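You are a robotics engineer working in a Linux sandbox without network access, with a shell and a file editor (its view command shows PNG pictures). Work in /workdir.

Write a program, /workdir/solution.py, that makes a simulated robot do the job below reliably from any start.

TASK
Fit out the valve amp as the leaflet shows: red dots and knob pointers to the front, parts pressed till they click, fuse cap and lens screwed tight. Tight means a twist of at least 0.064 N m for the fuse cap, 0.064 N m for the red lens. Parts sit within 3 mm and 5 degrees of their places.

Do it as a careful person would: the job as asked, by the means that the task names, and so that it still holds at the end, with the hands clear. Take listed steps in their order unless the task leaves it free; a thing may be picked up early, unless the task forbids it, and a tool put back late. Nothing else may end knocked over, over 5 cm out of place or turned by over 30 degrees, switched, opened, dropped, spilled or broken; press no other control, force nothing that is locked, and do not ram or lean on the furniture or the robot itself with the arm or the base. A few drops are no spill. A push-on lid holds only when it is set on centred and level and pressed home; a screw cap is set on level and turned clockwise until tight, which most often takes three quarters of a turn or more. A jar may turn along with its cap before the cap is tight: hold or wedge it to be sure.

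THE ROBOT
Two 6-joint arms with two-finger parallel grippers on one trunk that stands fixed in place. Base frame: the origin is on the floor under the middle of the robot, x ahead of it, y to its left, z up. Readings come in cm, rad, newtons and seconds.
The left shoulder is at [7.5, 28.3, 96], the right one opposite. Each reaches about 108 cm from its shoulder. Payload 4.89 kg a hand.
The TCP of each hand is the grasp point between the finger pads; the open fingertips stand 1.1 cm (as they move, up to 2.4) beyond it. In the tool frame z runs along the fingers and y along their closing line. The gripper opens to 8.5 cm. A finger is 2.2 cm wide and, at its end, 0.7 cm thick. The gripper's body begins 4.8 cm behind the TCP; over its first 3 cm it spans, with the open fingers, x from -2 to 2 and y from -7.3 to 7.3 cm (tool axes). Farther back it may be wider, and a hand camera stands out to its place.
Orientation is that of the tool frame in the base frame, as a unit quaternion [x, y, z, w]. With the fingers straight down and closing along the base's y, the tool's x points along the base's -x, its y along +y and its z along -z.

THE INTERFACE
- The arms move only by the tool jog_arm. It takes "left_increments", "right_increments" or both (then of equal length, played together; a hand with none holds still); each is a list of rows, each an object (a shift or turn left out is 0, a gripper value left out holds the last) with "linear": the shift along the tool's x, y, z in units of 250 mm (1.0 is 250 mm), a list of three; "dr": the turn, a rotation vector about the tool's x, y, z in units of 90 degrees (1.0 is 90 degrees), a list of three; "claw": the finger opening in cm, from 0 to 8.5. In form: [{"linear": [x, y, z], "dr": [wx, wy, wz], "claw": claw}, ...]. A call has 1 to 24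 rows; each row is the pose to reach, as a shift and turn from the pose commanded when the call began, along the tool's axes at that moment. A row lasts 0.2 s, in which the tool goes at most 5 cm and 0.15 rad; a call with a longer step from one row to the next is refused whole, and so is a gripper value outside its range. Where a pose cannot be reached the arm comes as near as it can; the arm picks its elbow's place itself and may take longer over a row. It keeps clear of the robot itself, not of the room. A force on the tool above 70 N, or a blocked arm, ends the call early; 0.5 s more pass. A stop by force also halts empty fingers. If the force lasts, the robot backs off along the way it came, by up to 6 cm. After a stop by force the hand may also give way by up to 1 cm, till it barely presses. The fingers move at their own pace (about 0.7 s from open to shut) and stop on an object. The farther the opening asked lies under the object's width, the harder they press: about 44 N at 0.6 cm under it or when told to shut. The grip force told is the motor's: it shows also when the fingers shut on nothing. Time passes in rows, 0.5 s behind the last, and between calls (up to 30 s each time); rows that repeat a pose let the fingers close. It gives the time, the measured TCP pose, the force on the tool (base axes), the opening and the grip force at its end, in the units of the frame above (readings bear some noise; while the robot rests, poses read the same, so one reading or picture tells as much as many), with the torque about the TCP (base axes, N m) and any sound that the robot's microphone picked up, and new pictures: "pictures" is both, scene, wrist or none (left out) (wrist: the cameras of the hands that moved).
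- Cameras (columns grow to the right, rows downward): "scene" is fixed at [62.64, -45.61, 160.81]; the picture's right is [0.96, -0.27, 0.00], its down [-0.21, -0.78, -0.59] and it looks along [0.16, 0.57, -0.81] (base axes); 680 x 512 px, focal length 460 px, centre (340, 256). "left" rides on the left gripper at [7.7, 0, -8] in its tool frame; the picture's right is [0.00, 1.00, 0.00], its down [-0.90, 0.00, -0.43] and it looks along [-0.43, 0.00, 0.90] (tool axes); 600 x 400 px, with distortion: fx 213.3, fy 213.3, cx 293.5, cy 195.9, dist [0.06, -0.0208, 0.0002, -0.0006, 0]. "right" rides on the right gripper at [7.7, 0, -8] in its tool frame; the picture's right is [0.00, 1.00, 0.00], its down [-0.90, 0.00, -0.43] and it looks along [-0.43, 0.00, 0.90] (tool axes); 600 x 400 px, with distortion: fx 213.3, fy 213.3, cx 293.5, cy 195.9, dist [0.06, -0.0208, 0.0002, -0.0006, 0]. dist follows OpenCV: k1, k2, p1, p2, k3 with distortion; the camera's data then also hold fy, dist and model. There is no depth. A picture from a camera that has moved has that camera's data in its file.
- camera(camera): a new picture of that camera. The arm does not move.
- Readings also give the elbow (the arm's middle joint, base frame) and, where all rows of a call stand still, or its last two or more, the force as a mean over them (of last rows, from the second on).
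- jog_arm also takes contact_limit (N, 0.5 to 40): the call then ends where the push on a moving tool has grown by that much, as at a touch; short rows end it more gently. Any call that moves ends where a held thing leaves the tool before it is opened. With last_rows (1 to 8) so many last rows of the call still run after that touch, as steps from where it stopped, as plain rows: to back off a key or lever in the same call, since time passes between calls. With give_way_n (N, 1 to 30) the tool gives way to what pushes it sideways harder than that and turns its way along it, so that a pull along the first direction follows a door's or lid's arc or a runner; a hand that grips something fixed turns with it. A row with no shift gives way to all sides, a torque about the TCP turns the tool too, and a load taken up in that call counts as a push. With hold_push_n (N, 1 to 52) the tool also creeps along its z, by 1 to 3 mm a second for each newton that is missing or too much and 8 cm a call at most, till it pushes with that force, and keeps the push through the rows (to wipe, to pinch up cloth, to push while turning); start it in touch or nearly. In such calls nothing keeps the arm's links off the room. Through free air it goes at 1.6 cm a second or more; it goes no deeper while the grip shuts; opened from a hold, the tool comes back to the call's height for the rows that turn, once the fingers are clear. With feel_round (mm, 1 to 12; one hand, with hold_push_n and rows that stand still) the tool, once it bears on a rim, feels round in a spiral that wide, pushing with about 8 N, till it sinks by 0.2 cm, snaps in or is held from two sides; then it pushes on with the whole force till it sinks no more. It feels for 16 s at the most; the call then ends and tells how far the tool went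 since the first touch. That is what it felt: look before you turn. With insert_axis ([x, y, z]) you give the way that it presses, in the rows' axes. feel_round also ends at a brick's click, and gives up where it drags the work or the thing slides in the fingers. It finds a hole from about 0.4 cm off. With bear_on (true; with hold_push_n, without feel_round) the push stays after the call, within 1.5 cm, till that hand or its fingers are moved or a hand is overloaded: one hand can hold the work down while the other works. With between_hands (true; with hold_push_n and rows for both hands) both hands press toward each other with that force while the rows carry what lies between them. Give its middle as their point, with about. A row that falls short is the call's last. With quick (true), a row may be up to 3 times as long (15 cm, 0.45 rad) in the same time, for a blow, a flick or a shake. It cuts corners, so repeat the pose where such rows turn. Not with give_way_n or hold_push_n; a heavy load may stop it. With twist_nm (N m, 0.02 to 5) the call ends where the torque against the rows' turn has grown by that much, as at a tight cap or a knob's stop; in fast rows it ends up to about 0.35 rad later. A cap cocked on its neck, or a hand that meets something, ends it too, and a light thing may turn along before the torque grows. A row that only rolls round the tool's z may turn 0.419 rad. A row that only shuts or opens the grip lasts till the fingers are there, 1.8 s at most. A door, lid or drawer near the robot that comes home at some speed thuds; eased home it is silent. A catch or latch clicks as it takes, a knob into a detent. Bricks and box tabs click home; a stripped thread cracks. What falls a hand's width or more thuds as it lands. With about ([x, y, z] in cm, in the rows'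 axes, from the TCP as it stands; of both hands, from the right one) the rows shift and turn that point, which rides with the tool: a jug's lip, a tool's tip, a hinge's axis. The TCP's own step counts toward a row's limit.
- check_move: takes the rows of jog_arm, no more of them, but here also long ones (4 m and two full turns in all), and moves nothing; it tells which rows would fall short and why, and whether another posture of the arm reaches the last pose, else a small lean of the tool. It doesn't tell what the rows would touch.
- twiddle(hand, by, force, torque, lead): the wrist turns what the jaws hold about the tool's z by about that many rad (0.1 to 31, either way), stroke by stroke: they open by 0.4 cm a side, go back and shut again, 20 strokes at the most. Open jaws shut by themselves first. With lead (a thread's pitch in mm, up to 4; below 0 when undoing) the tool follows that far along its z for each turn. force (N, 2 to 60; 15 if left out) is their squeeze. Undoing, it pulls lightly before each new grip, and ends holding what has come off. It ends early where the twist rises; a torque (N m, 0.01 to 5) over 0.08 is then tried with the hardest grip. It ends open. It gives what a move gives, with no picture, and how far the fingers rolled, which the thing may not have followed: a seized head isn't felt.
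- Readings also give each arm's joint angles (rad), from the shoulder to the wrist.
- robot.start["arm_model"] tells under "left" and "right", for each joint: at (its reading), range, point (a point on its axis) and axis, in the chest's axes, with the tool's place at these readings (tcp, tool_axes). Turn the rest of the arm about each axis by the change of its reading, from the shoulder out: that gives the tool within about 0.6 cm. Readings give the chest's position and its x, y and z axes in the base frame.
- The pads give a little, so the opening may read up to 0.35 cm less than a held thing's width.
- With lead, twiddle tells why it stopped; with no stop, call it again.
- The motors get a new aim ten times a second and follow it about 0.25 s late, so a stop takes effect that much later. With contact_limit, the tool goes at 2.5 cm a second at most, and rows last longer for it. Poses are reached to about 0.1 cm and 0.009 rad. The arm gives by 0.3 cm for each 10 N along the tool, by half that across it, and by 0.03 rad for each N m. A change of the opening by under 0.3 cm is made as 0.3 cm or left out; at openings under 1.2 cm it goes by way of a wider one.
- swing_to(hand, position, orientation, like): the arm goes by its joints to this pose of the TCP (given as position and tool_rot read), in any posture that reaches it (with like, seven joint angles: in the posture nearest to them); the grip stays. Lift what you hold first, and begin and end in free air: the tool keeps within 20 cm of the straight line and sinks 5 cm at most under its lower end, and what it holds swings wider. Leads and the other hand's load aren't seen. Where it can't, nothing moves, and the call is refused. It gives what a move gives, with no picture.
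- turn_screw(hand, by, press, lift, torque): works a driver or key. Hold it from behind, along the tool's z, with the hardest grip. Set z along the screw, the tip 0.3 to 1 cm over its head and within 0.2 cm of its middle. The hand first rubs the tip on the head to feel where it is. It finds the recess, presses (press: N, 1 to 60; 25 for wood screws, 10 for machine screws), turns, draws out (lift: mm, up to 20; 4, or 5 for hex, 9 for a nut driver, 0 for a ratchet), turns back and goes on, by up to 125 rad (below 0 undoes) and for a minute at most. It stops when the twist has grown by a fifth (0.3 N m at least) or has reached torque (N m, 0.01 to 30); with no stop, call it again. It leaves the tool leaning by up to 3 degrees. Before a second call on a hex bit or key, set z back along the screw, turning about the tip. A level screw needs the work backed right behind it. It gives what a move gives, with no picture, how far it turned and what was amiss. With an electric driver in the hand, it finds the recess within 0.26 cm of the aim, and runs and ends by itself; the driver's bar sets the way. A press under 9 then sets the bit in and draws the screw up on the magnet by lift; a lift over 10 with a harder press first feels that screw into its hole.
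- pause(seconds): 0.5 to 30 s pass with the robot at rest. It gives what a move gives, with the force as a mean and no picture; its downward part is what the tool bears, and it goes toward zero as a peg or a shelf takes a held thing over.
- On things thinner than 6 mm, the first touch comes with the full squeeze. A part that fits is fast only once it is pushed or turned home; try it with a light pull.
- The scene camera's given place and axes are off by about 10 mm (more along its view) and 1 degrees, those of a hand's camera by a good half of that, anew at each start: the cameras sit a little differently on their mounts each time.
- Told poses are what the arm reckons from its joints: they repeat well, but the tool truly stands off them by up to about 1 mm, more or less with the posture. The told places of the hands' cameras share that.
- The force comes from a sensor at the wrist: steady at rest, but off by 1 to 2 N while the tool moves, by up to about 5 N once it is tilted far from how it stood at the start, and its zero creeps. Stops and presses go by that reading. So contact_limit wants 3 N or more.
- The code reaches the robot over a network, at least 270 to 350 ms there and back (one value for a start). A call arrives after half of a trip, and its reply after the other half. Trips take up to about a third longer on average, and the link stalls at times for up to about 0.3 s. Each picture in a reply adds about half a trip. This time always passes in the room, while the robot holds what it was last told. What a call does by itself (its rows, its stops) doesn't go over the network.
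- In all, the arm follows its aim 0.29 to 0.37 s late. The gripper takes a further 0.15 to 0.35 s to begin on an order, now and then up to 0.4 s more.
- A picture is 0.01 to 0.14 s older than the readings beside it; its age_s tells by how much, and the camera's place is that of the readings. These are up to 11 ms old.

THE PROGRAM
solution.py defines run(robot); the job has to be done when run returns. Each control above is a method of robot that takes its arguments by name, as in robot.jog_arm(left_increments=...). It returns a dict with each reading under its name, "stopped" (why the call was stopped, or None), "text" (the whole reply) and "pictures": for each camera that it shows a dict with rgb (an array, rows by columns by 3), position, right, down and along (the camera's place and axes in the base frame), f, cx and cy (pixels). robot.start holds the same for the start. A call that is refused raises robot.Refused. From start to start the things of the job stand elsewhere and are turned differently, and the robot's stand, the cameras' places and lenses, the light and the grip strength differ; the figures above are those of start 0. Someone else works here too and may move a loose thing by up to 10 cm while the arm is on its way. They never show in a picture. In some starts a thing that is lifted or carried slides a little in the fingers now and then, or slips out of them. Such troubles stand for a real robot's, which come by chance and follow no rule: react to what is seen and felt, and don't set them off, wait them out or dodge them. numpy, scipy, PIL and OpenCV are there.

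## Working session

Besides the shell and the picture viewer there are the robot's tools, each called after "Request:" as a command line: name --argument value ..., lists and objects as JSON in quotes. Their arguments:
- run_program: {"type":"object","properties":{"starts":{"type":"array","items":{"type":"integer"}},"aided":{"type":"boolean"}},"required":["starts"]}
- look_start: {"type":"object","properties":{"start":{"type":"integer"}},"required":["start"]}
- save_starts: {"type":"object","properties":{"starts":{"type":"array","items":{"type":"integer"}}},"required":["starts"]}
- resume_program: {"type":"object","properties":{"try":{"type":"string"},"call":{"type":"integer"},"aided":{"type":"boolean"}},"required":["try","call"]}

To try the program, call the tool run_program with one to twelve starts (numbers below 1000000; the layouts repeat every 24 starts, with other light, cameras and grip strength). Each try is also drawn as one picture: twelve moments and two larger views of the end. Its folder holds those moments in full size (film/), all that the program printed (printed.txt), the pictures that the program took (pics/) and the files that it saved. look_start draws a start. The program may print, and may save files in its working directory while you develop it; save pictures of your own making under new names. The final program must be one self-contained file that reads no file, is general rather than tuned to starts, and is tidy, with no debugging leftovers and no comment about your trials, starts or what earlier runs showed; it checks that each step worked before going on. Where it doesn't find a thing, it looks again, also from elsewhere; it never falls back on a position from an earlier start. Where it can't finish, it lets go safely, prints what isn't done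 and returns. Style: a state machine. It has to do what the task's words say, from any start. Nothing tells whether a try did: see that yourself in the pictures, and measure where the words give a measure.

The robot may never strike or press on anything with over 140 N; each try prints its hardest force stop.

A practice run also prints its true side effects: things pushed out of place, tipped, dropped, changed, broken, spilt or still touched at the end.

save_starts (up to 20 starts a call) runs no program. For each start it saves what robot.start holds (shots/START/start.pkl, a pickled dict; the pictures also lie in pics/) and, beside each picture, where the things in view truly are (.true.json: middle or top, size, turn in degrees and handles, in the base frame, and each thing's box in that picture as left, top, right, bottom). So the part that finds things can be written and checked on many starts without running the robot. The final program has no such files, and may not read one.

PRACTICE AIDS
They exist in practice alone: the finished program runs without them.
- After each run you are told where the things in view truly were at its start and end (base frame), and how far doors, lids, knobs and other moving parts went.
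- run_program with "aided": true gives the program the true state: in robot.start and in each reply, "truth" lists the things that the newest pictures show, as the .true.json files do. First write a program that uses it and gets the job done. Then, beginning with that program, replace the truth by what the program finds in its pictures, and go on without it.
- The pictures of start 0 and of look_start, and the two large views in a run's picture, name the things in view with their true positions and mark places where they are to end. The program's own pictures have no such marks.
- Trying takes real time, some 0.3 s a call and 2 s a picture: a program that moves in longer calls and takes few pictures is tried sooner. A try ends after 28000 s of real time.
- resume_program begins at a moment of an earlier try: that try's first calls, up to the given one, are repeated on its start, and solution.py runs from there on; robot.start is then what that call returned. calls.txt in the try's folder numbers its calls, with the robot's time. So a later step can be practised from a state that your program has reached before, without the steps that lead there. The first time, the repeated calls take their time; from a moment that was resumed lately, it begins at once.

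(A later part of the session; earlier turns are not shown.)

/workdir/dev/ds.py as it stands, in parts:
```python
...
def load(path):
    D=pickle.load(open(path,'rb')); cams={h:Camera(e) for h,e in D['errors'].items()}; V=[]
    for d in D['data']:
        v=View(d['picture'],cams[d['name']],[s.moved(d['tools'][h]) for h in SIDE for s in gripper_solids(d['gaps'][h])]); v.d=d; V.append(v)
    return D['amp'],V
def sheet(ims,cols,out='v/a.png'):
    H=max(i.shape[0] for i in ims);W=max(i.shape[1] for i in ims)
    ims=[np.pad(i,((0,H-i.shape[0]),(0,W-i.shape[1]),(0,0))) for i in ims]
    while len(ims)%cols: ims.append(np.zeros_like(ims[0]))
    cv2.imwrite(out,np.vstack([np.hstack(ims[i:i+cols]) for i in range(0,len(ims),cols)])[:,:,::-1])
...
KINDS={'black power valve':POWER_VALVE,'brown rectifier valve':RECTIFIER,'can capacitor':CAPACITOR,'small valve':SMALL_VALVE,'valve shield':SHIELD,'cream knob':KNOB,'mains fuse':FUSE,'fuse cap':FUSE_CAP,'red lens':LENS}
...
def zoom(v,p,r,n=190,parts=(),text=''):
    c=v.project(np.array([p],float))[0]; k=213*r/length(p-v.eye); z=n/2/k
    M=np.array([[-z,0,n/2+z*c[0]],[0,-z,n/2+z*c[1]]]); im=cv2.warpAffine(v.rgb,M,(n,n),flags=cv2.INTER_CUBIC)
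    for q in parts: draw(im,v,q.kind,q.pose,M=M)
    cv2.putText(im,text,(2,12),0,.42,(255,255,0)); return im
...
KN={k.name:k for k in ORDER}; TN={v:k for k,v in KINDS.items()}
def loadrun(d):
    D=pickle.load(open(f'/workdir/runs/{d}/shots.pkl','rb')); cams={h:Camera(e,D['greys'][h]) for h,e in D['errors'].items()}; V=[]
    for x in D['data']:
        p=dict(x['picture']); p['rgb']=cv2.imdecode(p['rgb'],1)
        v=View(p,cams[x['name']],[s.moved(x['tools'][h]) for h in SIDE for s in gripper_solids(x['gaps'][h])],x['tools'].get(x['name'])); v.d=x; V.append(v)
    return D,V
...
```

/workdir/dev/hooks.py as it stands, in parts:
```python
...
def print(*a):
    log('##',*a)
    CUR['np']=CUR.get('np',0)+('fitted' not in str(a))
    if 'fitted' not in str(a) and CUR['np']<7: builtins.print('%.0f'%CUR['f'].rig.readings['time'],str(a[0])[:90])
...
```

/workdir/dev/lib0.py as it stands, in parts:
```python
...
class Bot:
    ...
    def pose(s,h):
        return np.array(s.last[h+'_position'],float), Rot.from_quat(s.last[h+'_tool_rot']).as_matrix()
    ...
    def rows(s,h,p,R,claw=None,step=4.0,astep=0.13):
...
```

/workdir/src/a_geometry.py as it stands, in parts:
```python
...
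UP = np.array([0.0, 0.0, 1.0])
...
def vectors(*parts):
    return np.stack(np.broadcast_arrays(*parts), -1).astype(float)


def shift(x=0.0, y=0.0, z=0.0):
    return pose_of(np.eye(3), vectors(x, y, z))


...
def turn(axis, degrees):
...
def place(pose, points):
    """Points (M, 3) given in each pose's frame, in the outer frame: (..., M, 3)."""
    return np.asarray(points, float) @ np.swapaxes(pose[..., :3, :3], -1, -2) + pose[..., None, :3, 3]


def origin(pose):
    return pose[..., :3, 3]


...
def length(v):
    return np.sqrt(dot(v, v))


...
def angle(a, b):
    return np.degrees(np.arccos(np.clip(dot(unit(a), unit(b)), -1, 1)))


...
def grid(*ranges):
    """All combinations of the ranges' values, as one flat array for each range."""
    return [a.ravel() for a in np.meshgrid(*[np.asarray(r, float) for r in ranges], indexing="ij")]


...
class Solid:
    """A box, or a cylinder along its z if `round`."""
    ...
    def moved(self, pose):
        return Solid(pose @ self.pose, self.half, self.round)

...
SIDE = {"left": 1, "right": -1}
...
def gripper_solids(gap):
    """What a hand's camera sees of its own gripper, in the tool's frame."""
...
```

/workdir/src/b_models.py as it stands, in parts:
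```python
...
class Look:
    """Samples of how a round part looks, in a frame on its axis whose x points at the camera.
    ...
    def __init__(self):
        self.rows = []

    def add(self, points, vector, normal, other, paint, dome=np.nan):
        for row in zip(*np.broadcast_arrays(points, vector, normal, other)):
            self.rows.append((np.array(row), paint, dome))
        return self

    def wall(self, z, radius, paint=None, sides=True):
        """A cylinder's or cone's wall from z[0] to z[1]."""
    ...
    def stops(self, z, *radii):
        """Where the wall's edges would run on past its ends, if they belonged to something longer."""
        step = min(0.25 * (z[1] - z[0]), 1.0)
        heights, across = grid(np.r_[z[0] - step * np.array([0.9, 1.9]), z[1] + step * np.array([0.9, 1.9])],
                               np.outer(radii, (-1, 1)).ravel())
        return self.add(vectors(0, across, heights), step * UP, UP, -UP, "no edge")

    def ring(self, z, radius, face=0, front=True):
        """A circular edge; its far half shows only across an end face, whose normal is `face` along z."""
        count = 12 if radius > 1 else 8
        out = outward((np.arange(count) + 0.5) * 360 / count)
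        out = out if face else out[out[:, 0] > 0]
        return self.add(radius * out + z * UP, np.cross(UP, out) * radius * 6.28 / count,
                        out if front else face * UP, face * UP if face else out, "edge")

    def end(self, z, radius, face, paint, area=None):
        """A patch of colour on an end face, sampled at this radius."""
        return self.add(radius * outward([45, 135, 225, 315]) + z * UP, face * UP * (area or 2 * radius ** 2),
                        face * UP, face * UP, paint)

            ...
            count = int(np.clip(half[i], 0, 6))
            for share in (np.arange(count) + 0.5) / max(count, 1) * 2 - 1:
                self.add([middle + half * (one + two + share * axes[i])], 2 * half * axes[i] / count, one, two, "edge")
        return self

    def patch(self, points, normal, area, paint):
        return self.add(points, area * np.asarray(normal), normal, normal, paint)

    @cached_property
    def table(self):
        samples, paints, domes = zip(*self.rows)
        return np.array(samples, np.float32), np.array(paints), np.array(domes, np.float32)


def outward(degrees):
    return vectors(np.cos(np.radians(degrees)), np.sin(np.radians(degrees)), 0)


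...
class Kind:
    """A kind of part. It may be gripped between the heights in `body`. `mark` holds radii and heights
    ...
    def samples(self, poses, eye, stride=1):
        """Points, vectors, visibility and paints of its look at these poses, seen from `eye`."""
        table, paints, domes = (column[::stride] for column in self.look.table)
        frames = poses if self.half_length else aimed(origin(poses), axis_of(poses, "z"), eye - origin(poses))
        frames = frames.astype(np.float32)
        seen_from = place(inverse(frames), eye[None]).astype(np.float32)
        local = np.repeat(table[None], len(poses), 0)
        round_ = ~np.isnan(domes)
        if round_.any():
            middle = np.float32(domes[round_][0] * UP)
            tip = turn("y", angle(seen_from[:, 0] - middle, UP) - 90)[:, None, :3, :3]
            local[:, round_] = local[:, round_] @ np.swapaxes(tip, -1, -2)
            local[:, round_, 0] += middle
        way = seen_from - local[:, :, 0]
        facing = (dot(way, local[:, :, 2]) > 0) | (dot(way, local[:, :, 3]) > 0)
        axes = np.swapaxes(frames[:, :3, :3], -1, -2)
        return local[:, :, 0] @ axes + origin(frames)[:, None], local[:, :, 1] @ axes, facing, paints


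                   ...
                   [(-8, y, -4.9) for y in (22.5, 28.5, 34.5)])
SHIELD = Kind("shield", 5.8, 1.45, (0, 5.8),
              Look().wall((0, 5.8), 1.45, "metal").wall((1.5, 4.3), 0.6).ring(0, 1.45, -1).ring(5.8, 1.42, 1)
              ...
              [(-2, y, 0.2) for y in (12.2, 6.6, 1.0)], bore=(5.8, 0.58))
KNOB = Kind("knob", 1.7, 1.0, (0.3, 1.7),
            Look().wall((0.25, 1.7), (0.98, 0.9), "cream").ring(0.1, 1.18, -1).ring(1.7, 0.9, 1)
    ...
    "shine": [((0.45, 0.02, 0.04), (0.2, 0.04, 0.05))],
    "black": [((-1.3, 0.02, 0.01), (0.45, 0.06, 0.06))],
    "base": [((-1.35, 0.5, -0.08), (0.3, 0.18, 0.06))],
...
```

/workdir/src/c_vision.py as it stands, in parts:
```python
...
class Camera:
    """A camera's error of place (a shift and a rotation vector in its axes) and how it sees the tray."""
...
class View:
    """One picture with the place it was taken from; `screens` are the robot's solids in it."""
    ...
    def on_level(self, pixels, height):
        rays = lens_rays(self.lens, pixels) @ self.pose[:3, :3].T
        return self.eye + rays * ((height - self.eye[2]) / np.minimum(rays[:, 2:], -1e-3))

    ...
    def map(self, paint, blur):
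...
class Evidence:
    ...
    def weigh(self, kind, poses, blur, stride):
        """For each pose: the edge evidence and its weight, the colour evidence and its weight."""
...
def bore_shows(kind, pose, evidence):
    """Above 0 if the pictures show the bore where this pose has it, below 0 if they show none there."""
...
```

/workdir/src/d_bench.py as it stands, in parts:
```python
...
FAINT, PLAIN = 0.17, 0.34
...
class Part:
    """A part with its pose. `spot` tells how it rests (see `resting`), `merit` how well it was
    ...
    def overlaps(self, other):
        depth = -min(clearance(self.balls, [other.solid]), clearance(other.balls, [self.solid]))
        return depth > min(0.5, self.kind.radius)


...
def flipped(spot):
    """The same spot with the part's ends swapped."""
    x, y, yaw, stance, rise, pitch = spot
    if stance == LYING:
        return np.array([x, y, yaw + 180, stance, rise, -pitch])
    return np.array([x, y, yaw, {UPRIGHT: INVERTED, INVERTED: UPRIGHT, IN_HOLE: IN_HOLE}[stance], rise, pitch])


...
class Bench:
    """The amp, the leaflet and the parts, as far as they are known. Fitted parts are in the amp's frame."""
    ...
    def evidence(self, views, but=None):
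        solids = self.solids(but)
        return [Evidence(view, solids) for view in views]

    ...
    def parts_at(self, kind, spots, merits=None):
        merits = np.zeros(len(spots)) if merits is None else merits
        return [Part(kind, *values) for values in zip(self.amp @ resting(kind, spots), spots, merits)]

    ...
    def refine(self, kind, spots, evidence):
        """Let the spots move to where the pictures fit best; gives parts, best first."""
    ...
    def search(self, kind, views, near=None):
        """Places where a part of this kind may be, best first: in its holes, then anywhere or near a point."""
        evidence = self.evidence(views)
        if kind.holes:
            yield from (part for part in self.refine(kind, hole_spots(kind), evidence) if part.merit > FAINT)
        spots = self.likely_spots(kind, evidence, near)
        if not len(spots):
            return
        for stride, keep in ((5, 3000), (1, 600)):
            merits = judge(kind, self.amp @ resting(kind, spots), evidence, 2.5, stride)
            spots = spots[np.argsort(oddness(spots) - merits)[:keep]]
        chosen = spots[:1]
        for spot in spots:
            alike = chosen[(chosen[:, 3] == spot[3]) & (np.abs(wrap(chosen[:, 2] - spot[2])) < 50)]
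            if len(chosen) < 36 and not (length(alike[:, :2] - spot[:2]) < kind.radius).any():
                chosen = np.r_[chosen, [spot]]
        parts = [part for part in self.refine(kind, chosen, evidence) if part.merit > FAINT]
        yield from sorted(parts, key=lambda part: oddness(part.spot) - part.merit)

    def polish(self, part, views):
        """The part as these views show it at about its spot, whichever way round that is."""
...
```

```bash
cd /workdir; tail -8 runs/020_start12/log.txt | cut -c1-200; tail -3 runs/020_start12/calls.txt | cut -c1-300; cat runs/020_start12/printed.txt | tail -5; ls runs/020_start12; free -m; sed -n '/^ 9[0-9][0-9]/,$p' runs/020_start0/log.txt | grep -v "stroke" | cut -c1-170 | head -120
```

```text
 252   plan 1.5 left tilt0 lean0 tip5.2 w 3.56 -> None
 274   held mark [-1.06  0.4 ] ERR[-0.04 -0.    0.17] tilt0 yaw0.8
 281    call 4.5 F [0.5 0.4 0. ] M-0.020 gap 3.52 over0.12  the force on the tool change
 282   held mark [-0.13  0.39] ERR[-0.08  0.    0.14] tilt0 yaw0.6
 293    press 5@0.11 12@0.10 17@0.09 24@-0.01 0@-0.01 click
 297 ## rectifier fitted
 308   exam l 2 cage [  0.1 -36.   -0.8   0.   -0.    0. ] m0.40 
 308   plan 3.6 left tilt15 lean15 tip6.1 w 5.2 -> None
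173 341.9 s jog_arm
174 343.1 s jog_arm
175 343.4 s camera
calls.txt
film
film.png
log.txt
pics
printed.txt
solution.py
               total        used        free      shared  buff/cache   available
Mem:            3984         294        3725          13         176        3690
Swap:              0           0           0
 904   exam l 2 small valve [ -7.9  28.5 180.    3.    0.    0. ] m0.25 ERR[0.13 0.   0.12] tilt0 yaw25.0
 904   mark 2 ERR[0.13 0.   0.12] tilt0 yaw0.2
 904   plan 1.5 left tilt0 lean0 tip1.9 w 2.1 -> None
 926   held mark [-0.34  0.52] ERR[ 0.11 -0.04  0.1 ] tilt1 yaw-0.2
 933    call 4.5 F [ 0.7 -0.2  0.3] M-0.020 gap 2.04 over0.11  the force on the tool change
 934   held mark [0.18 0.72] ERR[0.16 0.   0.08] tilt1 yaw-0.0
 942    press 5@0.10 13@0.09 15@0.00 -0@0.00 click
 946 ## small valve fitted
 965   exam r 3 shield [ -9.9 -28.3  90.2   1.   -0.1   4.1] m0.19 ERR[ 0.64 -3.71 -1.51] tilt0
 965   plan 14.1 left tilt90 lean4 tip2.0 w 2.9 -> [ -9.  33. 270.   1.   0.   0.]
1000 ## pick: missed the shield
1021   exam r 0 shield [ -9.9 -28.3  90.2   1.   -0.1   4.1] m0.19 ERR[ 0.64 -3.71 -1.51] tilt0
1021 ## the shield is no longer where it was
1051   exam r 3 shield [ -9.9 -28.  451.7   1.   -0.1  -2. ] m0.19 ERR[ 0.65 -3.34 -1.52] tilt0
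1051   stock kno0.48 kno0.44 kno0.44 kno0.39 fus0.56 len0.40 shi0.42 shi0.37 fus0.26 shi0.19
1064   exam r 3 shield [ -9.9 -28.5 452.1   1.   -0.1  -0.3] m0.19 ERR[ 0.64 -3.89 -1.48] tilt0
1064   plan 14.0 left tilt60 lean33 tip2.8 w 2.9 -> [ -1.5  30.  180.    0.    0.    0. ]
1089    call 7 F [-1.9 -0.9 -0.4] M0.040 gap 4.72   the force on the tool change
1090 ## pick: touched something at the shield
1111   exam r 3 shield [-10.6 -28.7 452.2   1.    0.1  -4.2] m0.21 ERR[ 0.01 -4.04 -1.29] tilt0
1111   plan 10.6 left tilt45 lean43 tip2.7 w 2.9 -> None
1152   held ERR[ 0.63 -1.04 -4.15] tilt88
1160    call 4.5 F [-1.7 -0.7  0.3] M0.090 gap 3.08 over2.49  the force on the tool change
1168    press 2@2.36 4@2.25 6@2.24 0@2.26 
1176    call 8 4 F [-1.4 -1.1  6.9] M0.110 gap 3.0 over-2.20  None : [-0.93, 0.11, -4.54]
1178    press 2@-2.20 
1183    call F [-0.4 -1.5 -1.2] M0.100 gap 3.44  thud None
1191    call 4.5 F [-0.5 -0.3 -0.4] M0.010 gap 0.0   the force on the tool change
1212    press 4@87.15 11@87.15 15@86.97 20@86.83 24@86.73 30@86.64 35@86.52 38@86.35 44@86.25 48@86.14 -1@86.25 
1221    call 7 F [ 0.  -0.4 -1.4] M0.100 gap 3.52   the force on the tool change
1223 ## press_on_top: the shield does not click home
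1226    call F [-0.5 -0.5 -1.6] M0.040 gap 2.08 over6.43 pop None
1226 ## the shield is no longer where it was
1243   stock kno0.48 kno0.44 kno0.44 kno0.39 fus0.56 len0.40 shi0.42 shi0.37 fus0.26 shi0.41
1260   exam l 3 shield [ -3.8  20.  269.9   1.   -0.5  -7.8] m0.36 ERR[0.01 0.1  0.05] tilt90
1260   plan 14.6 left tilt90 lean15 tip4.7 w 2.9 -> [ -9.  33. 270.   1.   0.   0.]
1294   held ERR[0.06 0.05 0.05] tilt91
1302    call 4.5 F [ 0.   0.1 -0.2] M0.010 gap 2.8 over-0.00  the force on the tool change
1322   exam l 3 shield [ -8.3  33.  269.7   1.   -0.1   0.2] m0.44 ERR[0.04 0.07 0.04] tilt90
1322   plan 9.4 left tilt45 lean45 tip1.6 w 2.9 -> None
1354   held ERR[-0.04  0.04 -0.  ] tilt1
1363    call 4.5 F [ 3.1 -2.9 -0.6] M0.110 gap 2.88 over0.72  the force on the tool change
1373    press 1@0.51 -0@0.25 2@0.09 7@0.08 -1@0.10 
1382    press 5@0.08 13@0.06 18@0.06 24@-0.06 0@-0.06 click
1387 ## shield fitted
1409   exam r 3 shield [ 17.3 -24.6  29.5   1.   -0.1  -0.7] m0.46 ERR[0.02 0.03 0.  ] tilt90
1409   plan 15.6 right tilt105 lean16 tip1.3 w 2.9 -> [ -9.5 -34.   90.    1.    0.    0. ]
1444   held ERR[ 0.02 -0.09 -0.06] tilt91
1451    call 4.5 F [ 0.7 -0.6  0.7] M0.040 gap 2.88 over-0.16  the force on the tool change
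1470   exam r 3 shield [ -9.2 -34.   88.7   1.   -0.   -0.2] m0.36 ERR[ 0.13 -0.02  0.06] tilt90
1470   plan 9.7 left tilt38 lean52 tip3.6 w 2.9 -> None
1512   held ERR[-0.04 -0.   -0.02] tilt1
1521    call 4.5 F [ 0.7 -0.8  0.5] M0.040 gap 2.8 over0.03  the force on the tool change
1528    press 5@0.02 12@-0.00 16@-0.10 0@-0.09 click
1533 ## shield fitted
1552   exam r 3 shield [  6.5 -19.3  74.4   1.   -0.   -0.2] m0.35 ERR[ 0.08 -0.05  0.07] tilt90
1552   plan 15.6 right tilt105 lean15 tip3.9 w 2.9 -> [ -9.5 -34.   90.    1.    0.    0. ]
1585   held ERR[ 0.07 -0.04 -0.05] tilt90
1592    call 4.5 F [-0.1  0.4 -0.1] M0.000 gap 2.76 over-0.14  the force on the tool change
1610   exam r 3 shield [ -9.4 -34.   86.2   1.   -0.1  -0.3] m0.32 ERR[ 0.24 -0.07  0.04] tilt90
1610   plan 9.9 right tilt45 lean45 tip3.6 w 2.9 -> None
1628    call 7 F [-0.9  0.5  1.6] M0.040 gap 4.72   the force on the tool change
1639   held ERR[-0.28 -0.01  0.17] tilt1
1648    call 4.5 F [-1.1  0.2 -0.3] M-0.040 gap 2.8 over1.41  the force on the tool change
1653    press 5@1.41 6@1.41 -0@1.41 
1660    call 8 4 F [-1.1  0.  -0.3] M-0.020 gap 2.76 over0.18  it sank and bears again, or   [-0.24, -0.04, -1.24]
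1661    call 4.5 F [-1.2  0.1  0.1] M-0.040 gap 2.76 over0.18  the force on the tool change
1669    press 6@0.16 10@0.15 14@0.04 2@0.05 click
1673 ## shield fitted
1683   exam r 2 knob [  2.9 -30.8   0.    0.   -0.    0. ] m0.43 ERR[0.02 0.1  0.07] tilt0 yaw-165.0
1683   mark 2 ERR[0.02 0.1  0.07] tilt0 yaw0.0
1683   plan 4.6 right tilt15 lean15 tip0.9 w 2.0 -> None
1706   held mark [-2.3  0.4] ERR[-0.01  0.01  0.22] tilt5 yaw-0.9
1713    call 4.5 F [ 0.9 -0.1 -0.9] M-0.050 gap 1.96 over0.66  the force on the tool change
1720    press 0@0.38 2@0.29 5@0.26 -0@0.29 
1722   held mark [-0.12  0.39] ERR[-0.06 -0.01  0.15] tilt3 yaw-1.5
1732    press 5@0.26 10@0.25 15@0.22 20@0.14 -1@0.13 click
1736 ## knob fitted
1746   exam r 2 knob [  2.8 -25.5   0.    0.   -0.    0. ] m0.45 ERR[-0.01 -0.05  0.06] tilt0 yaw-140.0
1746   mark 2 ERR[-0.01 -0.05  0.06] tilt0 yaw-5.9
1746   plan 4.1 right tilt0 lean0 tip0.5 w 2.0 -> None
1769   held mark [4.35 0.39] ERR[ 0.   -0.04 -0.01] tilt0 yaw-1.7
1773    call 4.5 F [ 0.6  0.1 -0.7] M-0.030 gap 2.0 over0.70  the force on the tool change
1782    press -1@0.40 1@0.15 3@0.08 6@0.07 -1@0.09 
1784   held mark [-0.19  0.4 ] ERR[ 0.01 -0.02  0.04] tilt1 yaw-1.2
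1792    press 4@0.08 11@0.06 15@-0.03 -0@-0.04 click
1796 ## knob fitted
1807   exam r 2 knob [ -2.7 -20.    0.    0.   -0.1   0. ] m0.42 ERR[ 0.   -0.    0.04] tilt0 yaw130.0
1836   mark 7 ERR[ 0.   -0.    0.04] tilt0 yaw2.1
1836   plan 3.6 right tilt0 lean0 tip0.5 w 2.0 -> None
1864   held mark [-4.89  0.43] ERR[ 0.01  0.06 -0.01] tilt0 yaw-2.7
1871    call 4.5 F [ 1.1  0.5 -0.6] M-0.030 gap 1.96 over0.77  the force on the tool change
1881    press 1@0.54 1@0.31 1@0.07 5@-0.01 0@-0.00 
1882   held mark [0.41 0.38] ERR[ 0.01  0.   -0.05] tilt1 yaw-2.9
1894    press 5@-0.01 12@-0.02 18@-0.02 24@-0.04 28@-0.13 -0@-0.14 click
1898 ## knob fitted
1915   exam r 2 knob [  2.8 -20.    0.    0.   -0.    0. ] m0.46 ERR[-0.01 -0.    0.09] tilt0 yaw150.0
1915   mark 2 ERR[-0.01 -0.    0.09] tilt0 yaw0.9
1915   plan 4.0 right tilt0 lean0 tip0.8 w 2.0 -> None
1939   held mark [-2.78  0.39] ERR[-0.01  0.05  0.02] tilt1 yaw-1.5
1946    call 4.5 F [-0.4  0.8 -0.9] M-0.020 gap 1.96 over0.89  the force on the tool change
1955    press 1@0.84 1@0.36 1@0.14 6@0.09 0@0.10 
1956   held mark [0.05 0.44] ERR[-0.01 -0.    0.05] tilt0 yaw-1.8
1966    press 8@0.09 13@0.08 18@0.08 24@-0.02 -0@-0.02 click
1971 ## knob fitted
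1980   exam r 2 fuse [ -8.4 -21.  180.    3.    0.    0. ] m0.32 ERR[0.06 0.02 0.07] tilt0
1980   plan 3.1 right tilt0 lean0 tip2.0 w 0.6 -> None
2003   held ERR[-0.05  0.05  0.05] tilt0
2010    call 4.5 F [0.  0.7 0.9] M-0.010 gap 0.64 over-0.05  the force on the tool change
2014 ## fuse fitted
2027   exam r 2 fuse cap [ -2.9 -25.4   0.    0.   -0.    0. ] m0.57 
2027   plan 2.2 right tilt0 lean0 tip0.6 w 1.88 -> None
2052   held 
2059    call 4.5 F [ 1.   0.  -0.9] M-0.020 gap 1.88 over0.32  the force on the tool change
2064    press 1@0.25 6@0.24 -1@0.35 
2064   rolls -57.89473684217636 42.10526315794644
2199    call 0.06 F [ 0.8  0.9 -0.7] M-0.080 gap 1.88 over0.30  the torque grew by the amoun
2241   tighten -0.015 -0.010 -0.015 -0.020 -0.055 -0.035 -0.050 -0.040 -0.025 0.010 0.015 -0.005 -0.005 -0.010 screw turned1115 
2242    call 0.06 F [ 0.5  1.5 -0.8] M-0.120 gap 1.84 over0.31  the torque grew by the amoun
2275   tighten -0.010 -0.010 -0.010 -0.010 0.095 0.080 0.090 0.100 0.090 0.105 0.175 release turned1116 
```

```bash
cd /workdir && sed -n '/^2275/,$p' runs/020_start0/log.txt | cut -c1-150 | awk 'NR<12||/tighten|fitted|call/'; grep stroke runs/020_start0/log.txt | cut -c1-70 | sed -n '1,4p;10,11p;16,19p;26,28p'; echo; grep -v "held mark\|  mark\|press \|fitted\|the tool change" runs/020_start22/log.txt | cut -c1-150 | awk '{t=$1+0} t<230 || t>800' | head -70
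```

```text
2275   tighten -0.010 -0.010 -0.010 -0.010 0.095 0.080 0.090 0.100 0.090 0.105 0.175 release turned1116 
2279 ## fuse cap fitted
2289   exam r 2 lens [ -3.5 -30.6   0.    0.    0.1   0. ] m0.47 
2289   plan 3.7 right tilt0 lean0 tip0.1 w 1.8 -> None
2315   held 
2322    call 4.5 F [-0.2  1.2 -0.3] M0.000 gap 1.76 over0.32  the force on the tool change
2326    press 6@0.31 -0@0.32 
2326   rolls -6.0 66.0
2329    stroke 66 [ 0.2  0.8 -0.1] [ 0.    0.01 -0.03]
2340    stroke 138 [ 0.2  1.  -0.6] [ 0.    0.   -0.02]
2350    stroke 209 [-0.1  1.  -0.4] [-0.03 -0.01  0.  ]
2476    call 0.06 F [-0.4  1.  -0.8] M-0.090 gap 1.76 over0.32  the torque grew by the amoun
2520   tighten -0.005 -0.010 -0.010 -0.005 0.055 0.050 0.065 0.070 0.065 0.085 0.090 0.080 0.105 0.100 release turned1067 
2524 ## lens fitted
2067    stroke 42 [ 2.5 -1.7 -0.1] [0.01 0.04 0.03]
2078    stroke 142 [-2.   3.9  2.1] [-0.06  0.03  0.04]
2091    stroke 242 [-3.5  1.2 -0.5] [-0.02 -0.   -0.12]
2104    stroke 342 [ 2.2 -2.3 -0.4] [ 0.03 -0.03 -0.02]
2177    stroke 943 [-3.5  0.7  0.7] [-0.01  0.02 -0.02]
2188    stroke 1043 [ 0.3  1.1 -0.5] [ 0.   -0.01  0.02]
2350    stroke 209 [-0.1  1.  -0.4] [-0.03 -0.01  0.  ]
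2360    stroke 281 [3.1 0.8 1.7] [0.03 0.   0.02]
2370    stroke 354 [ 0.6  0.8 -0.4] [-0.01  0.01 -0.01]
2380    stroke 425 [ 0.9  1.4 -2.5] [-0.02  0.   -0.04]
2453    stroke 929 [ 3.4  0.7 -0.9] [ 0.06 -0.    0.  ]
2465    stroke 1001 [-1.2  4.9 -0.6] [-0.02 -0.    0.01]
2476    stroke 1067 [-0.4  1.  -0.8] [-0.05 -0.    0.  ]

  89   amp [76.48  8.48 79.74] -0.08 ['left', 'right'] True
 131   exam r 3 shield [ -7.7 -26.5 251.4   1.   -0.1   0.3] m0.31 ERR[ 0.74 -0.23  0.01] tilt90
 146   exam r 3 shield [  8.2 -25.9 136.1   1.   -0.1  -0.1] m0.38 ERR[0.08 0.02 0.03] tilt90
 167   exam l 3 capacitor [ -6.9  31.1 175.9   1.   -0.1   2.6] m0.31 ERR[-0.05 -0.01 -0.03] tilt90
 167   stock cag0.46 rec0.40 pow0.42 pow0.39 cap0.35 cap0.31 kno0.51 kno0.49 kno0.47 kno0.41 fus0.50 len0.41 shi0.42 shi0.38 shi0.31 sma0.35 sma0.29 s
 182   exam l 2 power valve [  7.   35.  180.    3.    0.1   0. ] m0.33 ERR[ 0.01 -0.03  0.09] tilt0 yaw-25.1
 182   plan 1.3 left tilt0 lean0 tip5.2 w 2.9 -> None
 834   exam l 2 small valve [ -7.9  22.5 180.    3.    0.1   0. ] m0.29 ERR[ 0.13 -0.01  0.14] tilt0 yaw-30.1
 834   plan 1.4 left tilt0 lean0 tip1.9 w 2.1 -> None
 892   exam r 3 shield [ -7.8 -26.5 252.6   1.   -0.    0.3] m0.29 ERR[ 0.58 -0.19  0.08] tilt90
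 892   plan 8.3 right tilt30 lean60 tip2.4 w 2.9 -> None
 929   held ERR[-0.02 -0.07 -0.03] tilt179
 951    call 8 4 F [ 2.  -0.4  1.4] M0.050 gap 2.76 over4.93  it sank and bears again, or  h: [-0.1, 0.09, -0.01]
 952 ## enter: the shield catches on something
 955   held ERR[ 0.01 -0.06 -0.07] tilt179
 965   held ERR[-0.03  0.03 -0.06] tilt180
 987   exam r 0 shield [ -0.5 -36.  180.    0.    0.    0. ] m0.34 ERR[-0.08 -0.02  0.04] tilt180
 987 ## the shield is no longer where it was
1019   exam r 3 shield [-10.5 -28.6 268.8   1.    0.1   4.2] m0.19 ERR[-10.04   7.4   -1.34] tilt180
1019   stock kno0.51 kno0.49 kno0.47 kno0.41 fus0.50 len0.41 shi0.42 shi0.38 fus0.30 shi0.19
1034   exam r 3 shield [  8.2 -25.9 136.2   1.   -0.1  -0.4] m0.39 ERR[-0.03  0.02  0.02] tilt90
1034   plan 10.2 right tilt45 lean45 tip0.7 w 2.9 -> None
1072   held ERR[-0.05  0.03  0.02] tilt0
1109   exam r 3 shield [-10.6 -28.2 268.7   1.   -0.    2.8] m0.24 ERR[-10.11   7.93  -1.41] tilt180
1109   plan 13.3 right tilt60 lean36 tip1.9 w 2.9 -> [ -9.  26. 180.   0.   0.   0.]
1129 ## pick: the shield does not show at its place
1144   exam r 3 shield [ 16.3 -25.7 171.9   1.   -0.1   2. ] m0.58 ERR[0.03 0.01 0.01] tilt90
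1144   plan 10.3 right tilt45 lean47 tip1.6 w 2.9 -> None
1182   held ERR[-0.    0.04 -0.04] tilt2
1224   exam r 3 shield [-10.5 -28.2 268.4   1.   -0.1   2. ] m0.24 ERR[-10.06   7.84  -1.54] tilt180
1224   plan 13.8 left tilt90 lean2 tip1.1 w 2.9 -> [ -9.  33. 270.   1.   0.   0.]
1247 ## pick: the shield does not show at its place
1269   exam r 3 shield [-10.5 -27.5 447.8   1.   -0.1   0.1] m0.22 ERR[-10.08   8.47  -1.5 ] tilt180
1269   plan 1.9 right tilt90 lean0 tip2.9 w 5.8 -> [ -7.5 -37.  180.    1.    0.    0. ]
1304 ## pick: missed the shield
1318   exam r 3 shield [-10.5 -28.1 448.1   1.   -0.1  -1.4] m0.22 ERR[-10.04   7.87  -1.55] tilt180
1318   plan 14.8 right tilt60 lean32 tip4.5 w 2.9 -> [ -9.  26. 180.   0.   0.   0.]
1336 ## pick: the shield does not show at its place
1352   exam r 3 shield [-10.5 -27.9 628.2   1.   -0.    1. ] m0.23 ERR[-10.09   8.08  -1.41] tilt180
1352   plan 13.6 right tilt60 lean34 tip1.9 w 2.9 -> [ -0.5 -36.  180.    0.    0.    0. ]
1370 ## pick: the shield does not show at its place
1386   exam r 3 shield [-10.6 -28.6 628.1   1.   -0.    1.6] m0.22 ERR[-10.13   7.43  -1.42] tilt180
1386   plan 2.2 left tilt90 lean5 tip2.9 w 5.8 -> [ 0. 36.  0.  1.  0.  0.]
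1417 ## pick: the shield does not show at its place
1441   exam r 3 shield [-10.5 -28.3 807.9   1.   -0.2   0.1] m0.25 ERR[-10.05   7.7   -1.58] tilt180
1441   plan 15.7 left tilt90 lean0 tip4.7 w 2.9 -> [  0.  28. 180.   1.   0.   0.]
1464 ## pick: the shield does not show at its place
1485   exam r 3 shield [-10.4 -28.3 988.1   1.   -0.2   1.9] m0.22 ERR[-10.     7.7   -1.62] tilt180
1485   plan 15.9 left tilt90 lean2 tip2.9 w 2.9 -> [ -9.  33. 270.   1.   0.   0.]
1508 ## pick: the shield does not show at its place
1530   exam r 3 shield [ -10.5  -28.1 1168.2    1.    -0.1   -3.5] m0.22 ERR[-10.07   7.86  -1.51] tilt180
1530   plan 2.2 left tilt90 lean6 tip2.9 w 5.8 -> [ 0. 28.  0.  1.  0.  0.]
1571 ## pick: missed the shield
1585   exam l 3 shield [  -9.9  -27.1 1169.8    1.    -0.1    0.5] m0.20 ERR[-9.48  8.85 -1.52] tilt180
1585   plan 15.9 left tilt90 lean1 tip1.1 w 2.9 -> [-9. 23. 90.  1.  0.  0.]
1611 ## pick: missed the shield
1632   exam r 3 shield [ -10.5  -28.1 1348.2    1.    -0.1    0.4] m0.21 ERR[-10.07   7.91  -1.5 ] tilt180
1632   plan 16.1 left tilt90 lean0 tip2.9 w 2.9 -> [ -9.  33. 270.   1.   0.   0.]
1655 ## pick: the shield does not show at its place
1655 ## not done: shield, knob, knob, knob, knob, fuse, fuse cap, lens
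```

```bash
cd /workdir && cat > /tmp/r7.py <<'E'
exec(open('dev/ds.py').read())
ims=[]
def show(run,ts):
    D,V=loadrun(run)
    for t0,t1 in ts:
        W=[v for v in V if t0<v.d['time']<=t1 and v.d['state']=='inspect']
        nxt=[v for v in V if v.d['time']>t1][0]
        n,P,s=nxt.d['part']; p=Part(KN[n],P,s)
        ims.extend([zoom(w,p.middle,4.5,200,[p] if i!=1 else [],'%.0f'%w.d['time']) for i,w in enumerate(W[:3])]+[np.zeros((200,200,3),np.uint8)]*(3-len(W)))
show('020_start22',[(875,892.5),(970,987.5),(1090,1109.5),(1020,1034.5)])
show('020_start0',[(947,965.5),(1455,1470.5)])
sheet(ims,6)
E
python /tmp/r7.py; grep -v "held mark\|  mark\|press \|fitted\|the tool change" runs/020_start5/log.txt | cut -c1-130 | awk '{t=$1+0} t<180 || (t>1600&&t<2500)' | head -70
```

```text
  94   amp [76.48 18.51 79.59] -0.06 ['left', 'right'] True
 133   exam r 0 shield [  8.9 -20.    0.    0.    0.    0. ] m0.24 ERR[ 0.04 -0.01 -0.1 ] tilt0
 153   exam l 3 capacitor [ -6.3  43.6 172.1   1.   -0.1   0.6] m0.35 ERR[-0.03  0.01 -0.18] tilt90
 153   stock cag0.46 rec0.37 pow0.37 pow0.37 cap0.34 cap0.35 kno0.52 kno0.49 kno0.47 kno0.43 fus0.55 len0.42 shi0.37 shi0.37 sma0.
 153   stock cag0.46 rec0.37 pow0.37 pow0.37 cap0.34 cap0.35 kno0.52 kno0.49 kno0.47 kno0.43 fus0.55 len0.42 shi0.37 shi0.37 sma0.
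1624   exam l 2 small valve [ -8.   28.5 180.    3.    0.    0. ] m0.25 ERR[ 0.05  0.04 -0.05] tilt0 yaw24.9
1624   plan 1.4 left tilt0 lean0 tip1.9 w 2.1 -> None
1687   exam r 3 shield [ -9.4 -29.8 249.8   1.   -0.    0.5] m0.30 ERR[ 0.    0.04 -0.1 ] tilt90
1687   plan 10.2 right tilt38 lean53 tip2.7 w 2.9 -> None
1714 ## pick: touched something at the shield
1738   exam l 3 shield [ -9.4 -29.8 248.    1.   -0.1   0.3] m0.34 ERR[ 0.04 -0.02 -0.15] tilt90
1738   plan 10.6 right tilt45 lean45 tip2.7 w 2.9 -> None
1769 ## pick: touched something at the shield
1786   exam r 3 shield [ -9.4 -29.8 249.2   1.   -0.1   1. ] m0.33 ERR[ 0.02  0.04 -0.18] tilt90
1786   plan 2.0 right tilt91 lean0 tip1.7 w 2.9 -> [  9. -34. 270.   1.   0.   0.]
1820   held ERR[ 0.    0.24 -0.3 ] tilt90
1849   exam r 3 shield [  9.1 -34.2 269.5   1.   -0.1  -0.1] m0.31 ERR[ 0.03  0.06 -0.15] tilt90
1849   plan 10.5 right tilt45 lean45 tip2.7 w 2.9 -> None
1883   held ERR[ 0.08  0.07 -0.11] tilt0
1901    call 8 4 F [0.3 0.6 3.4] M-0.010 gap 2.75 over0.10  it sank and bears again, or  h: [0.16, 0.04, -1.15]
1940   exam r 3 shield [ -7.7 -24.1   1.6   1.   -0.1   0.2] m0.40 ERR[-0.1   0.06 -0.12] tilt90
1940   plan 12.7 right tilt60 lean30 tip4.4 w 2.9 -> [ -9. -27. 180.   0.   0.   0.]
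1975   held ERR[-0.02  0.01 -0.15] tilt0
2007   exam l 2 shield [ -8.9 -27.  180.    0.    0.    0. ] m0.22 ERR[ 0.1  -0.02 -0.11] tilt0
2007   plan 1.4 left tilt0 lean0 tip2.4 w 2.9 -> None
2031   held ERR[ 0.07 -0.1  -0.25] tilt0
2112   amp [76.48 18.51 79.59] -0.06 ['left', 'right'] True
2140   exam l 3 shield [ 21.2  -3.8 450.2   1.   -0.4  -6.5] m0.19 ERR[12.41 16.17 -2.51] tilt0
2140   stock kno0.52 kno0.49 kno0.47 kno0.43 fus0.55 len0.42 fus0.26 shi0.19
2166   exam l 0 shield [ 21.2  -3.8 450.2   1.   -0.4  -6.5] m0.19 ERR[12.41 16.17 -2.51] tilt0
2166 ## the shield is no longer where it was
2184   stock kno0.52 kno0.49 kno0.47 kno0.43 fus0.55 len0.42 fus0.26
2202   stock kno0.52 kno0.49 kno0.47 kno0.43 fus0.55 len0.42 fus0.26
2253   amp [76.48 18.51 79.59] -0.06 ['left', 'right'] True
2266   exam r 0 shield [  8.8 -20.    0.    0.   -0.    0. ] m0.27 ERR[ 0.    0.02 -0.13] tilt0
2266   stock kno0.52 kno0.49 kno0.47 kno0.43 fus0.55 len0.42 fus0.26
2298   exam l 0 shield [ 21.8   8.6 271.2   1.   -0.2   7.6] m0.27 ERR[23.77  1.97 -7.64] tilt0
2298   stock kno0.52 kno0.49 kno0.47 kno0.43 fus0.55 len0.42 fus0.26
2318   exam l 0 shield [21.  -3.  90.8  1.  -0.  -1.4] m0.25 ERR[12.13 16.96 -2.08] tilt0
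2318   stock kno0.52 kno0.49 kno0.47 kno0.43 fus0.55 len0.42 fus0.26
2344   exam r 3 shield [-10.  -28.3 270.3   1.   -0.1  -3. ] m0.22 ERR[-18.82  -8.32  -1.63] tilt0
2344   stock kno0.52 kno0.49 kno0.47 kno0.43 fus0.55 len0.42 fus0.26 shi0.22
2361   exam r 3 shield [-10.  -28.3 450.7   1.   -0.    2.6] m0.23 ERR[-18.84  -8.32  -1.61] tilt0
2361   plan 13.4 left tilt90 lean3 tip1.1 w 2.9 -> [  0.  36. 180.   1.   0.   0.]
2400 ## pick: missed the shield
2414   exam l 3 shield [-10.4 -27.7 449.2   1.   -0.1   3.3] m0.21 ERR[-19.2   -7.68  -1.63] tilt0
2414   plan 14.0 left tilt90 lean3 tip4.7 w 2.9 -> [  0.  36. 180.   1.   0.   0.]
2447 ## pick: missed the shield
2470   exam r 3 shield [-10.  -28.3 628.1   1.   -0.1  -4.9] m0.21 ERR[-18.89  -8.25  -1.62] tilt0
2470   plan 2.1 left tilt90 lean5 tip2.9 w 5.8 -> [  4.  30. 180.   1.   0.   0.]
```

View /workdir/v/a.png

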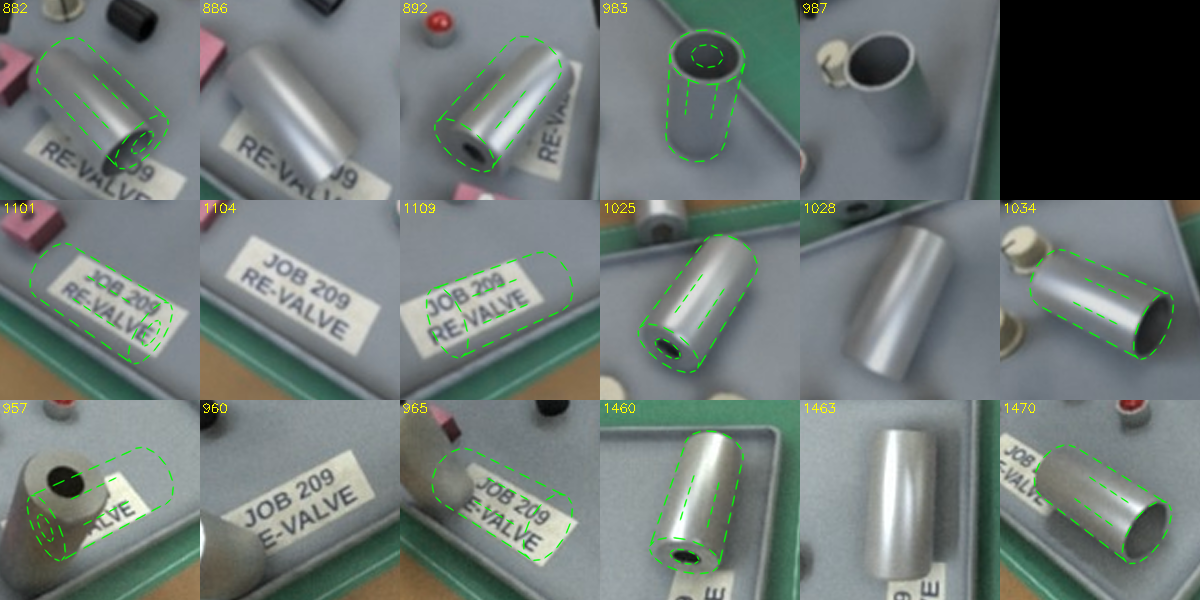

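```bash
cd /workdir && python - <<'E'
def sub(f,a,b):
    s=open(f).read(); assert s.count(a)==1,(f,a,s.count(a)); open(f,'w').write(s.replace(a,b))
f='src/b_models.py'
sub(f,'''        self.rows = []

''','''        self.rows, self.glossy = [], False

''')
sub(f,"self.rows.append((np.array(row), paint, dome))","self.rows.append((np.array(row), paint, dome, self.glossy))")
sub(f,'''    @cached_property
    def table(self):
        samples, paints, domes = zip(*self.rows)
        return np.array(samples, np.float32), np.array(paints), np.array(domes, np.float32)
''','''    def gloss(self, z, radius):
        """The streak of light along a bare metal wall, which shows only where the part lies."""
        self.glossy = True
        return self.wall(z, 0.4 * radius).patch(vectors(radius, 0, np.linspace(*z, 5)), [1, 0, 0], GLOSS, "shine")

    def smooth(self, z, radius):
        """A wall that has no edges across it."""
        degrees, heights = grid((-35, 0, 35), np.linspace(*z, 7))
        out = outward(degrees)
        return self.add(radius * out + heights[:, None] * UP, SMOOTH * np.cross(UP, out), out, out, "no edge")

    @cached_property
    def table(self):
        samples, paints, domes, glossy = zip(*self.rows)
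        return np.array(samples, np.float32), np.array(paints), np.array(domes, np.float32), np.array(glossy)
''')
sub(f,"table, paints, domes = (column","table, paints, domes, glossy = (column")
sub(f,'''        axes = np.swapaxes(frames[:, :3, :3], -1, -2)
''','''        facing &= ~glossy | (np.abs(frames[:, 2, 2:3]) < 0.7)
        axes = np.swapaxes(frames[:, :3, :3], -1, -2)
''')
s=open(f).read(); i=s.index('SHIELD = Kind('); j=s.index('KNOB = Kind(')
s=s[:i]+'''GLOSS, SMOOTH = 3, 0.6
SHIELD = Kind("shield", 5.8, 1.45, (0, 5.8),
              Look().wall((0, 5.8), 1.45, "metal").ring(0, 1.45, -1).ring(5.8, 1.42, 1).ring(5.8, 0.58, 1, front=False)
              .end(5.8, 1.0, 1, "metal", 1.2).end(5.8, 0.25, 1, "dark", 5).end(0, 0.8, -1, "dark", 5)
              .stops((0, 5.8), 0.6, 1.45).smooth((0.7, 5.1), 1.45).gloss((1.3, 4.5), 1.45),
              [(-2, y, 0.2) for y in (12.2, 6.6, 1.0)], bore=(5.8, 0.58))
'''+s[j:]
s=s.replace('''    "black": [''','''    "dark": [((-1.0, 0.02, 0.03), (0.4, 0.06, 0.07))],
    "black": [''')
open(f,'w').write(s)
sub('src/d_bench.py','''        parts = [part for part in self.refine(kind, chosen, evidence) if part.merit > FAINT]
''','''        parts = [part for part in self.refine(kind, chosen, evidence) if part.merit > FAINT]
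        for view in views:
            view.maps.clear()
''')
E
cat > dev/groups.py <<'E'
# close-view groups of loose parts with truth -> /tmp/groups.pkl
exec(open('dev/ds.py').read())
import os
G=[]
for d in sorted(glob.glob('runs/0[12]*')):
    if not os.path.exists(d+'/shots.pkl') or d[5:8]<'015': continue
    D=pickle.load(open(d+'/shots.pkl','rb')); X=[x for x in D['data']]; cur=[]; groups=[]
    if not D['leaflet']: continue
    for x in X:
        if x['state'] in('inspect','take_stock') and (not cur or (x['time']-cur[-1]['time']<7.5 and len(cur)<3)): cur.append(x)
        else:
            if cur: groups.append(cur)
            cur=[x] if x['state'] in('inspect','take_stock') else []
    seen={}
    for g in groups:
        if len(g)<2: continue
        T={tuple(t['centre']):t for x in g for t in x['truth'] or [] if t['name'] in KINDS}
        def off(t): return np.mean([angle(np.array(t['centre'])-x['picture']['position'],place(x['tools'][x['name']]@turn('y',-20),[(0,0,1)])[0]-origin(x['tools'][x['name']])) for x in g])
        if not T: continue
        t=min(T.values(),key=off); key=(t['name'],tuple(np.round(t['centre'],0))) if off(t)<15 else ('none',tuple(np.round(np.mean([x['picture']['position'] for x in g],0)/10)))
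        seen[key]=seen.get(key,0)+1
        if seen[key]<=2: G.append(dict(run=d[5:],views=g,D={k:D[k] for k in('amp','errors','greys','leaflet')},t=t if off(t)<15 else None,T=list(T.values())))
pickle.dump(G,open('dev/groups.pkl','wb'))
from collections import Counter
print(Counter((g['t']['name'],round(g['t']['tilt']/90)) if g['t'] else None for g in G)); print(G[0]['T'][0])
E
python dev/groups.py
```

```text
Counter({None: 57, ('valve shield', 1): 57, ('can capacitor', 1): 27, ('black power valve', 0): 26, ('small valve', 0): 19, ('cream knob', 0): 14, ('can capacitor', 0): 14, ('brown rectifier valve', 0): 12, ('valve shield', 0): 10, ('fuse cap', 1): 7, ('fuse cap', 0): 6, ('mains fuse', 0): 5, ('brown rectifier valve', 1): 2, ('fuse cap', 2): 1, ('valve shield', 2): 1})
{'name': 'mains fuse', 'centre': [73.0, -12.5, 76.1], 'size': [0.6, 0.6, 3.2], 'yaw': -90.0, 'tilt': 0, 'foot_top_z': [74.5, 77.7]}
```

```bash
cd /workdir && cat > dev/shields.py <<'E'
exec(open('dev/ds.py').read())
from multiprocessing import Pool
exec(sys.argv[1] if len(sys.argv)>1 else '')
G=pickle.load(open('dev/groups.pkl','rb'))
def setup(g):
    D=g['D']; cams={h:Camera(e,D['greys'][h]) for h,e in D['errors'].items()}; V=[]
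    for x in g['views']:
        p=dict(x['picture']); p['rgb']=cv2.imdecode(p['rgb'],1)
        V.append(View(p,cams[x['name']],[s.moved(x['tools'][h]) for h in SIDE for s in gripper_solids(x['gaps'][h])]))
    b=Bench(); b.amp=x['amp']; b.leaflet=Solid(*D['leaflet']); b.fitted=[Part(KN[n],P) for n,P in x['fitted']]
    b.loose=[Part(KN[n],P,s) for n,P,s in x['loose'] if n!='shield']
    return b,V
def job(i):
    g=G[i]; b,V=setup(g); t=g['t']; c=np.array(t['centre']) if t else V[0].on_level(np.array([[293.,200]]),75)[0]
    R=[]
    for p in b.search(SHIELD,V,c):
        if not any(p.overlaps(q) for q in R+b.loose): R.append(p)
    R=[b.polish(p,V) for p in R[:4]]
    T=[np.array(t['centre']) for t in g['T'] if t['name']=='valve shield']
    bad=[p for p in R if min([length(p.middle-x) for x in T],default=9)>2]
    good=[p for p in R if length(p.middle-c)<2] if t and t['name']=='valve shield' else []
    out=dict(i=i,bad=max([(p.merit,p.spot) for p in bad],key=lambda x:x[0],default=(0,None)))
    if good:
        p=good[0]; ev=b.evidence(V); q=b.refine(SHIELD,np.array([flipped(p.spot)]*6),ev)[0]
        out.update(m=p.merit,err=length((p.middle-c)[:2]),flip=p.merit-q.merit,bore=bore_shows(SHIELD,p.pose,ev)-bore_shows(SHIELD,q.pose,ev),st=p.stance,tilt=t['tilt'],pose=p.pose)
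    elif t and t['name']=='valve shield': out.update(m=0,err=9,flip=0,bore=0,st=-1,tilt=t['tilt'])
    return out
if __name__=='__main__':
    I=[i for i,g in enumerate(G) if (g['t'] and g['t']['name']=='valve shield') or (not g['t'] and i%2)]
    with Pool(2) as p: R=p.map(job,I,1)
    pickle.dump(R,open('/tmp/sh.pkl','wb'))
    for name,f in (('lying',lambda r:60<r['tilt']<120),('standing',lambda r:not 60<r['tilt']<120)):
        X=[r for r in R if 'm' in r and f(r)]
        print(name,'merit',np.sort([r['m'] for r in X])[:8].round(2),'med%.2f'%np.median([r['m'] for r in X]),'err',np.sort([r['err'] for r in X])[-4:].round(2),'flip',np.sort([r['flip'] for r in X])[:5].round(2),'bore',np.sort([r['bore'] for r in X])[:4].round(2))
        print('  worst',[(r['i'],round(r['m'],2),round(r['err'],2)) for r in X if r['m']<.2 or r['err']>.3 or r['flip']<.02])
    print('false',*['%d:%.2f@%.0f,%.0f,%d'%(r['i'],r['bad'][0],*r['bad'][1][[0,1,3]]) for r in sorted(R,key=lambda r:-r['bad'][0])[:8] if r['bad'][0]])
E
time python dev/shields.py 2>&1 | tail -6 | sed 's/np.float64//g'
```

```text
lying merit [0.25 0.25 0.26 0.27 0.28 0.29 0.29 0.29] med0.36 err [0.5  0.56 0.58 0.75] flip [-0. -0.  0.  0.  0.] bore [-0.05  0.06  0.06  0.11]
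  worst [(64, (0.42), (0.07)), (66, (0.34), (0.06)), (67, (0.42), (0.08)), (99, (0.31), (0.5)), (100, (0.45), (0.11)), (108, (0.33), (0.06)), (111, (0.38), (0.08)), (112, (0.37), (0.09)), (113, (0.31), (0.1)), (115, (0.37), (0.07)), (118, (0.36), (0.1)), (120, (0.33), (0.58)), (123, (0.38), (0.22)), (124, (0.39), (0.24)), (125, (0.35), (0.11)), (126, (0.37), (0.1)), (127, (0.44), (0.03)), (130, (0.28), (0.15)), (131, (0.25), (0.09)), (133, (0.26), (0.47)), (193, (0.33), (0.19)), (194, (0.4), (0.1)), (195, (0.43), (0.04)), (197, (0.35), (0.1)), (205, (0.27), (0.75)), (219, (0.25), (0.56))]
standing merit [0.   0.   0.   0.   0.   0.   0.22 0.23] med0.00 err [9. 9. 9. 9.] flip [0. 0. 0. 0. 0.] bore [0. 0. 0. 0.]
  worst [(0, 0, 9), (25, 0, 9), (49, 0, 9), (63, 0, 9), (175, 0, 9), (220, 0, 9)]
false 222:0.40@7,-14,1 73:0.31@0,-7,0 159:0.31@19,3,1 206:0.31@7,-14,1 155:0.31@19,-12,1 25:0.30@-11,-28,1 49:0.30@-11,-28,1 63:0.30@-11,-28,1
real	1m33.786s
user	2m35.031s
sys	0m1.769s
```

```bash
cd /workdir && cat > /tmp/r8.py <<'E'
import sys; sys.argv=sys.argv[:1]; __name__='x'
exec(open('dev/shields.py').read())
R={r['i']:r for r in pickle.load(open('/tmp/sh.pkl','rb'))}
ims=[]
def parts(p,ev):
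    s=sum(e.weigh(SHIELD,p.pose[None],0,1) for e in ev)[:,0]; return 'e%.2f c%.2f w%.0f/%.0f'%(s[0]/s[1],s[2]/s[3],s[1],s[3])
for i,k in ((222,1),(25,1),(25,0),(159,1),(99,0),(205,0),(64,0),(131,0),(175,0),(133,0)):
    b,V=setup(G[i]); r=R[i]
    if k: p=b.parts_at(SHIELD,[r['bad'][1]])[0]
    elif 'pose' in r: p=Part(SHIELD,r['pose'])
    else: p=Part(SHIELD,shift(*G[i]['t']['centre'])@turn('y',G[i]['t']['tilt'])@shift(z=-2.9))
    print(i,k,G[i]['run'],parts(p,b.evidence(V)))
    ims+=[zoom(w,p.middle,4.5,200,[p] if j!=1 else [],str(i)) for j,w in enumerate(V)]+[np.zeros((200,200,3),np.uint8)]*(3-len(V))
sheet(ims,6)
E
python /tmp/r8.py
```

```text
222 1 020_start22 e0.44 c0.65 w287/150
25 1 016_start0 e0.32 c0.35 w702/816
25 0 016_start0 e0.30 c0.27 w555/719
159 1 018_start22 e0.43 c0.45 w139/182
99 0 017_start12 e0.29 c0.42 w794/932
205 0 020_start22 e0.27 c0.34 w968/1214
64 0 017_start0 e0.43 c0.52 w953/1248
131 0 017_start12 e0.30 c0.18 w961/1270
175 0 020_start0 e0.30 c0.23 w563/717
133 0 017_start12 e0.24 c0.36 w1044/1369
```

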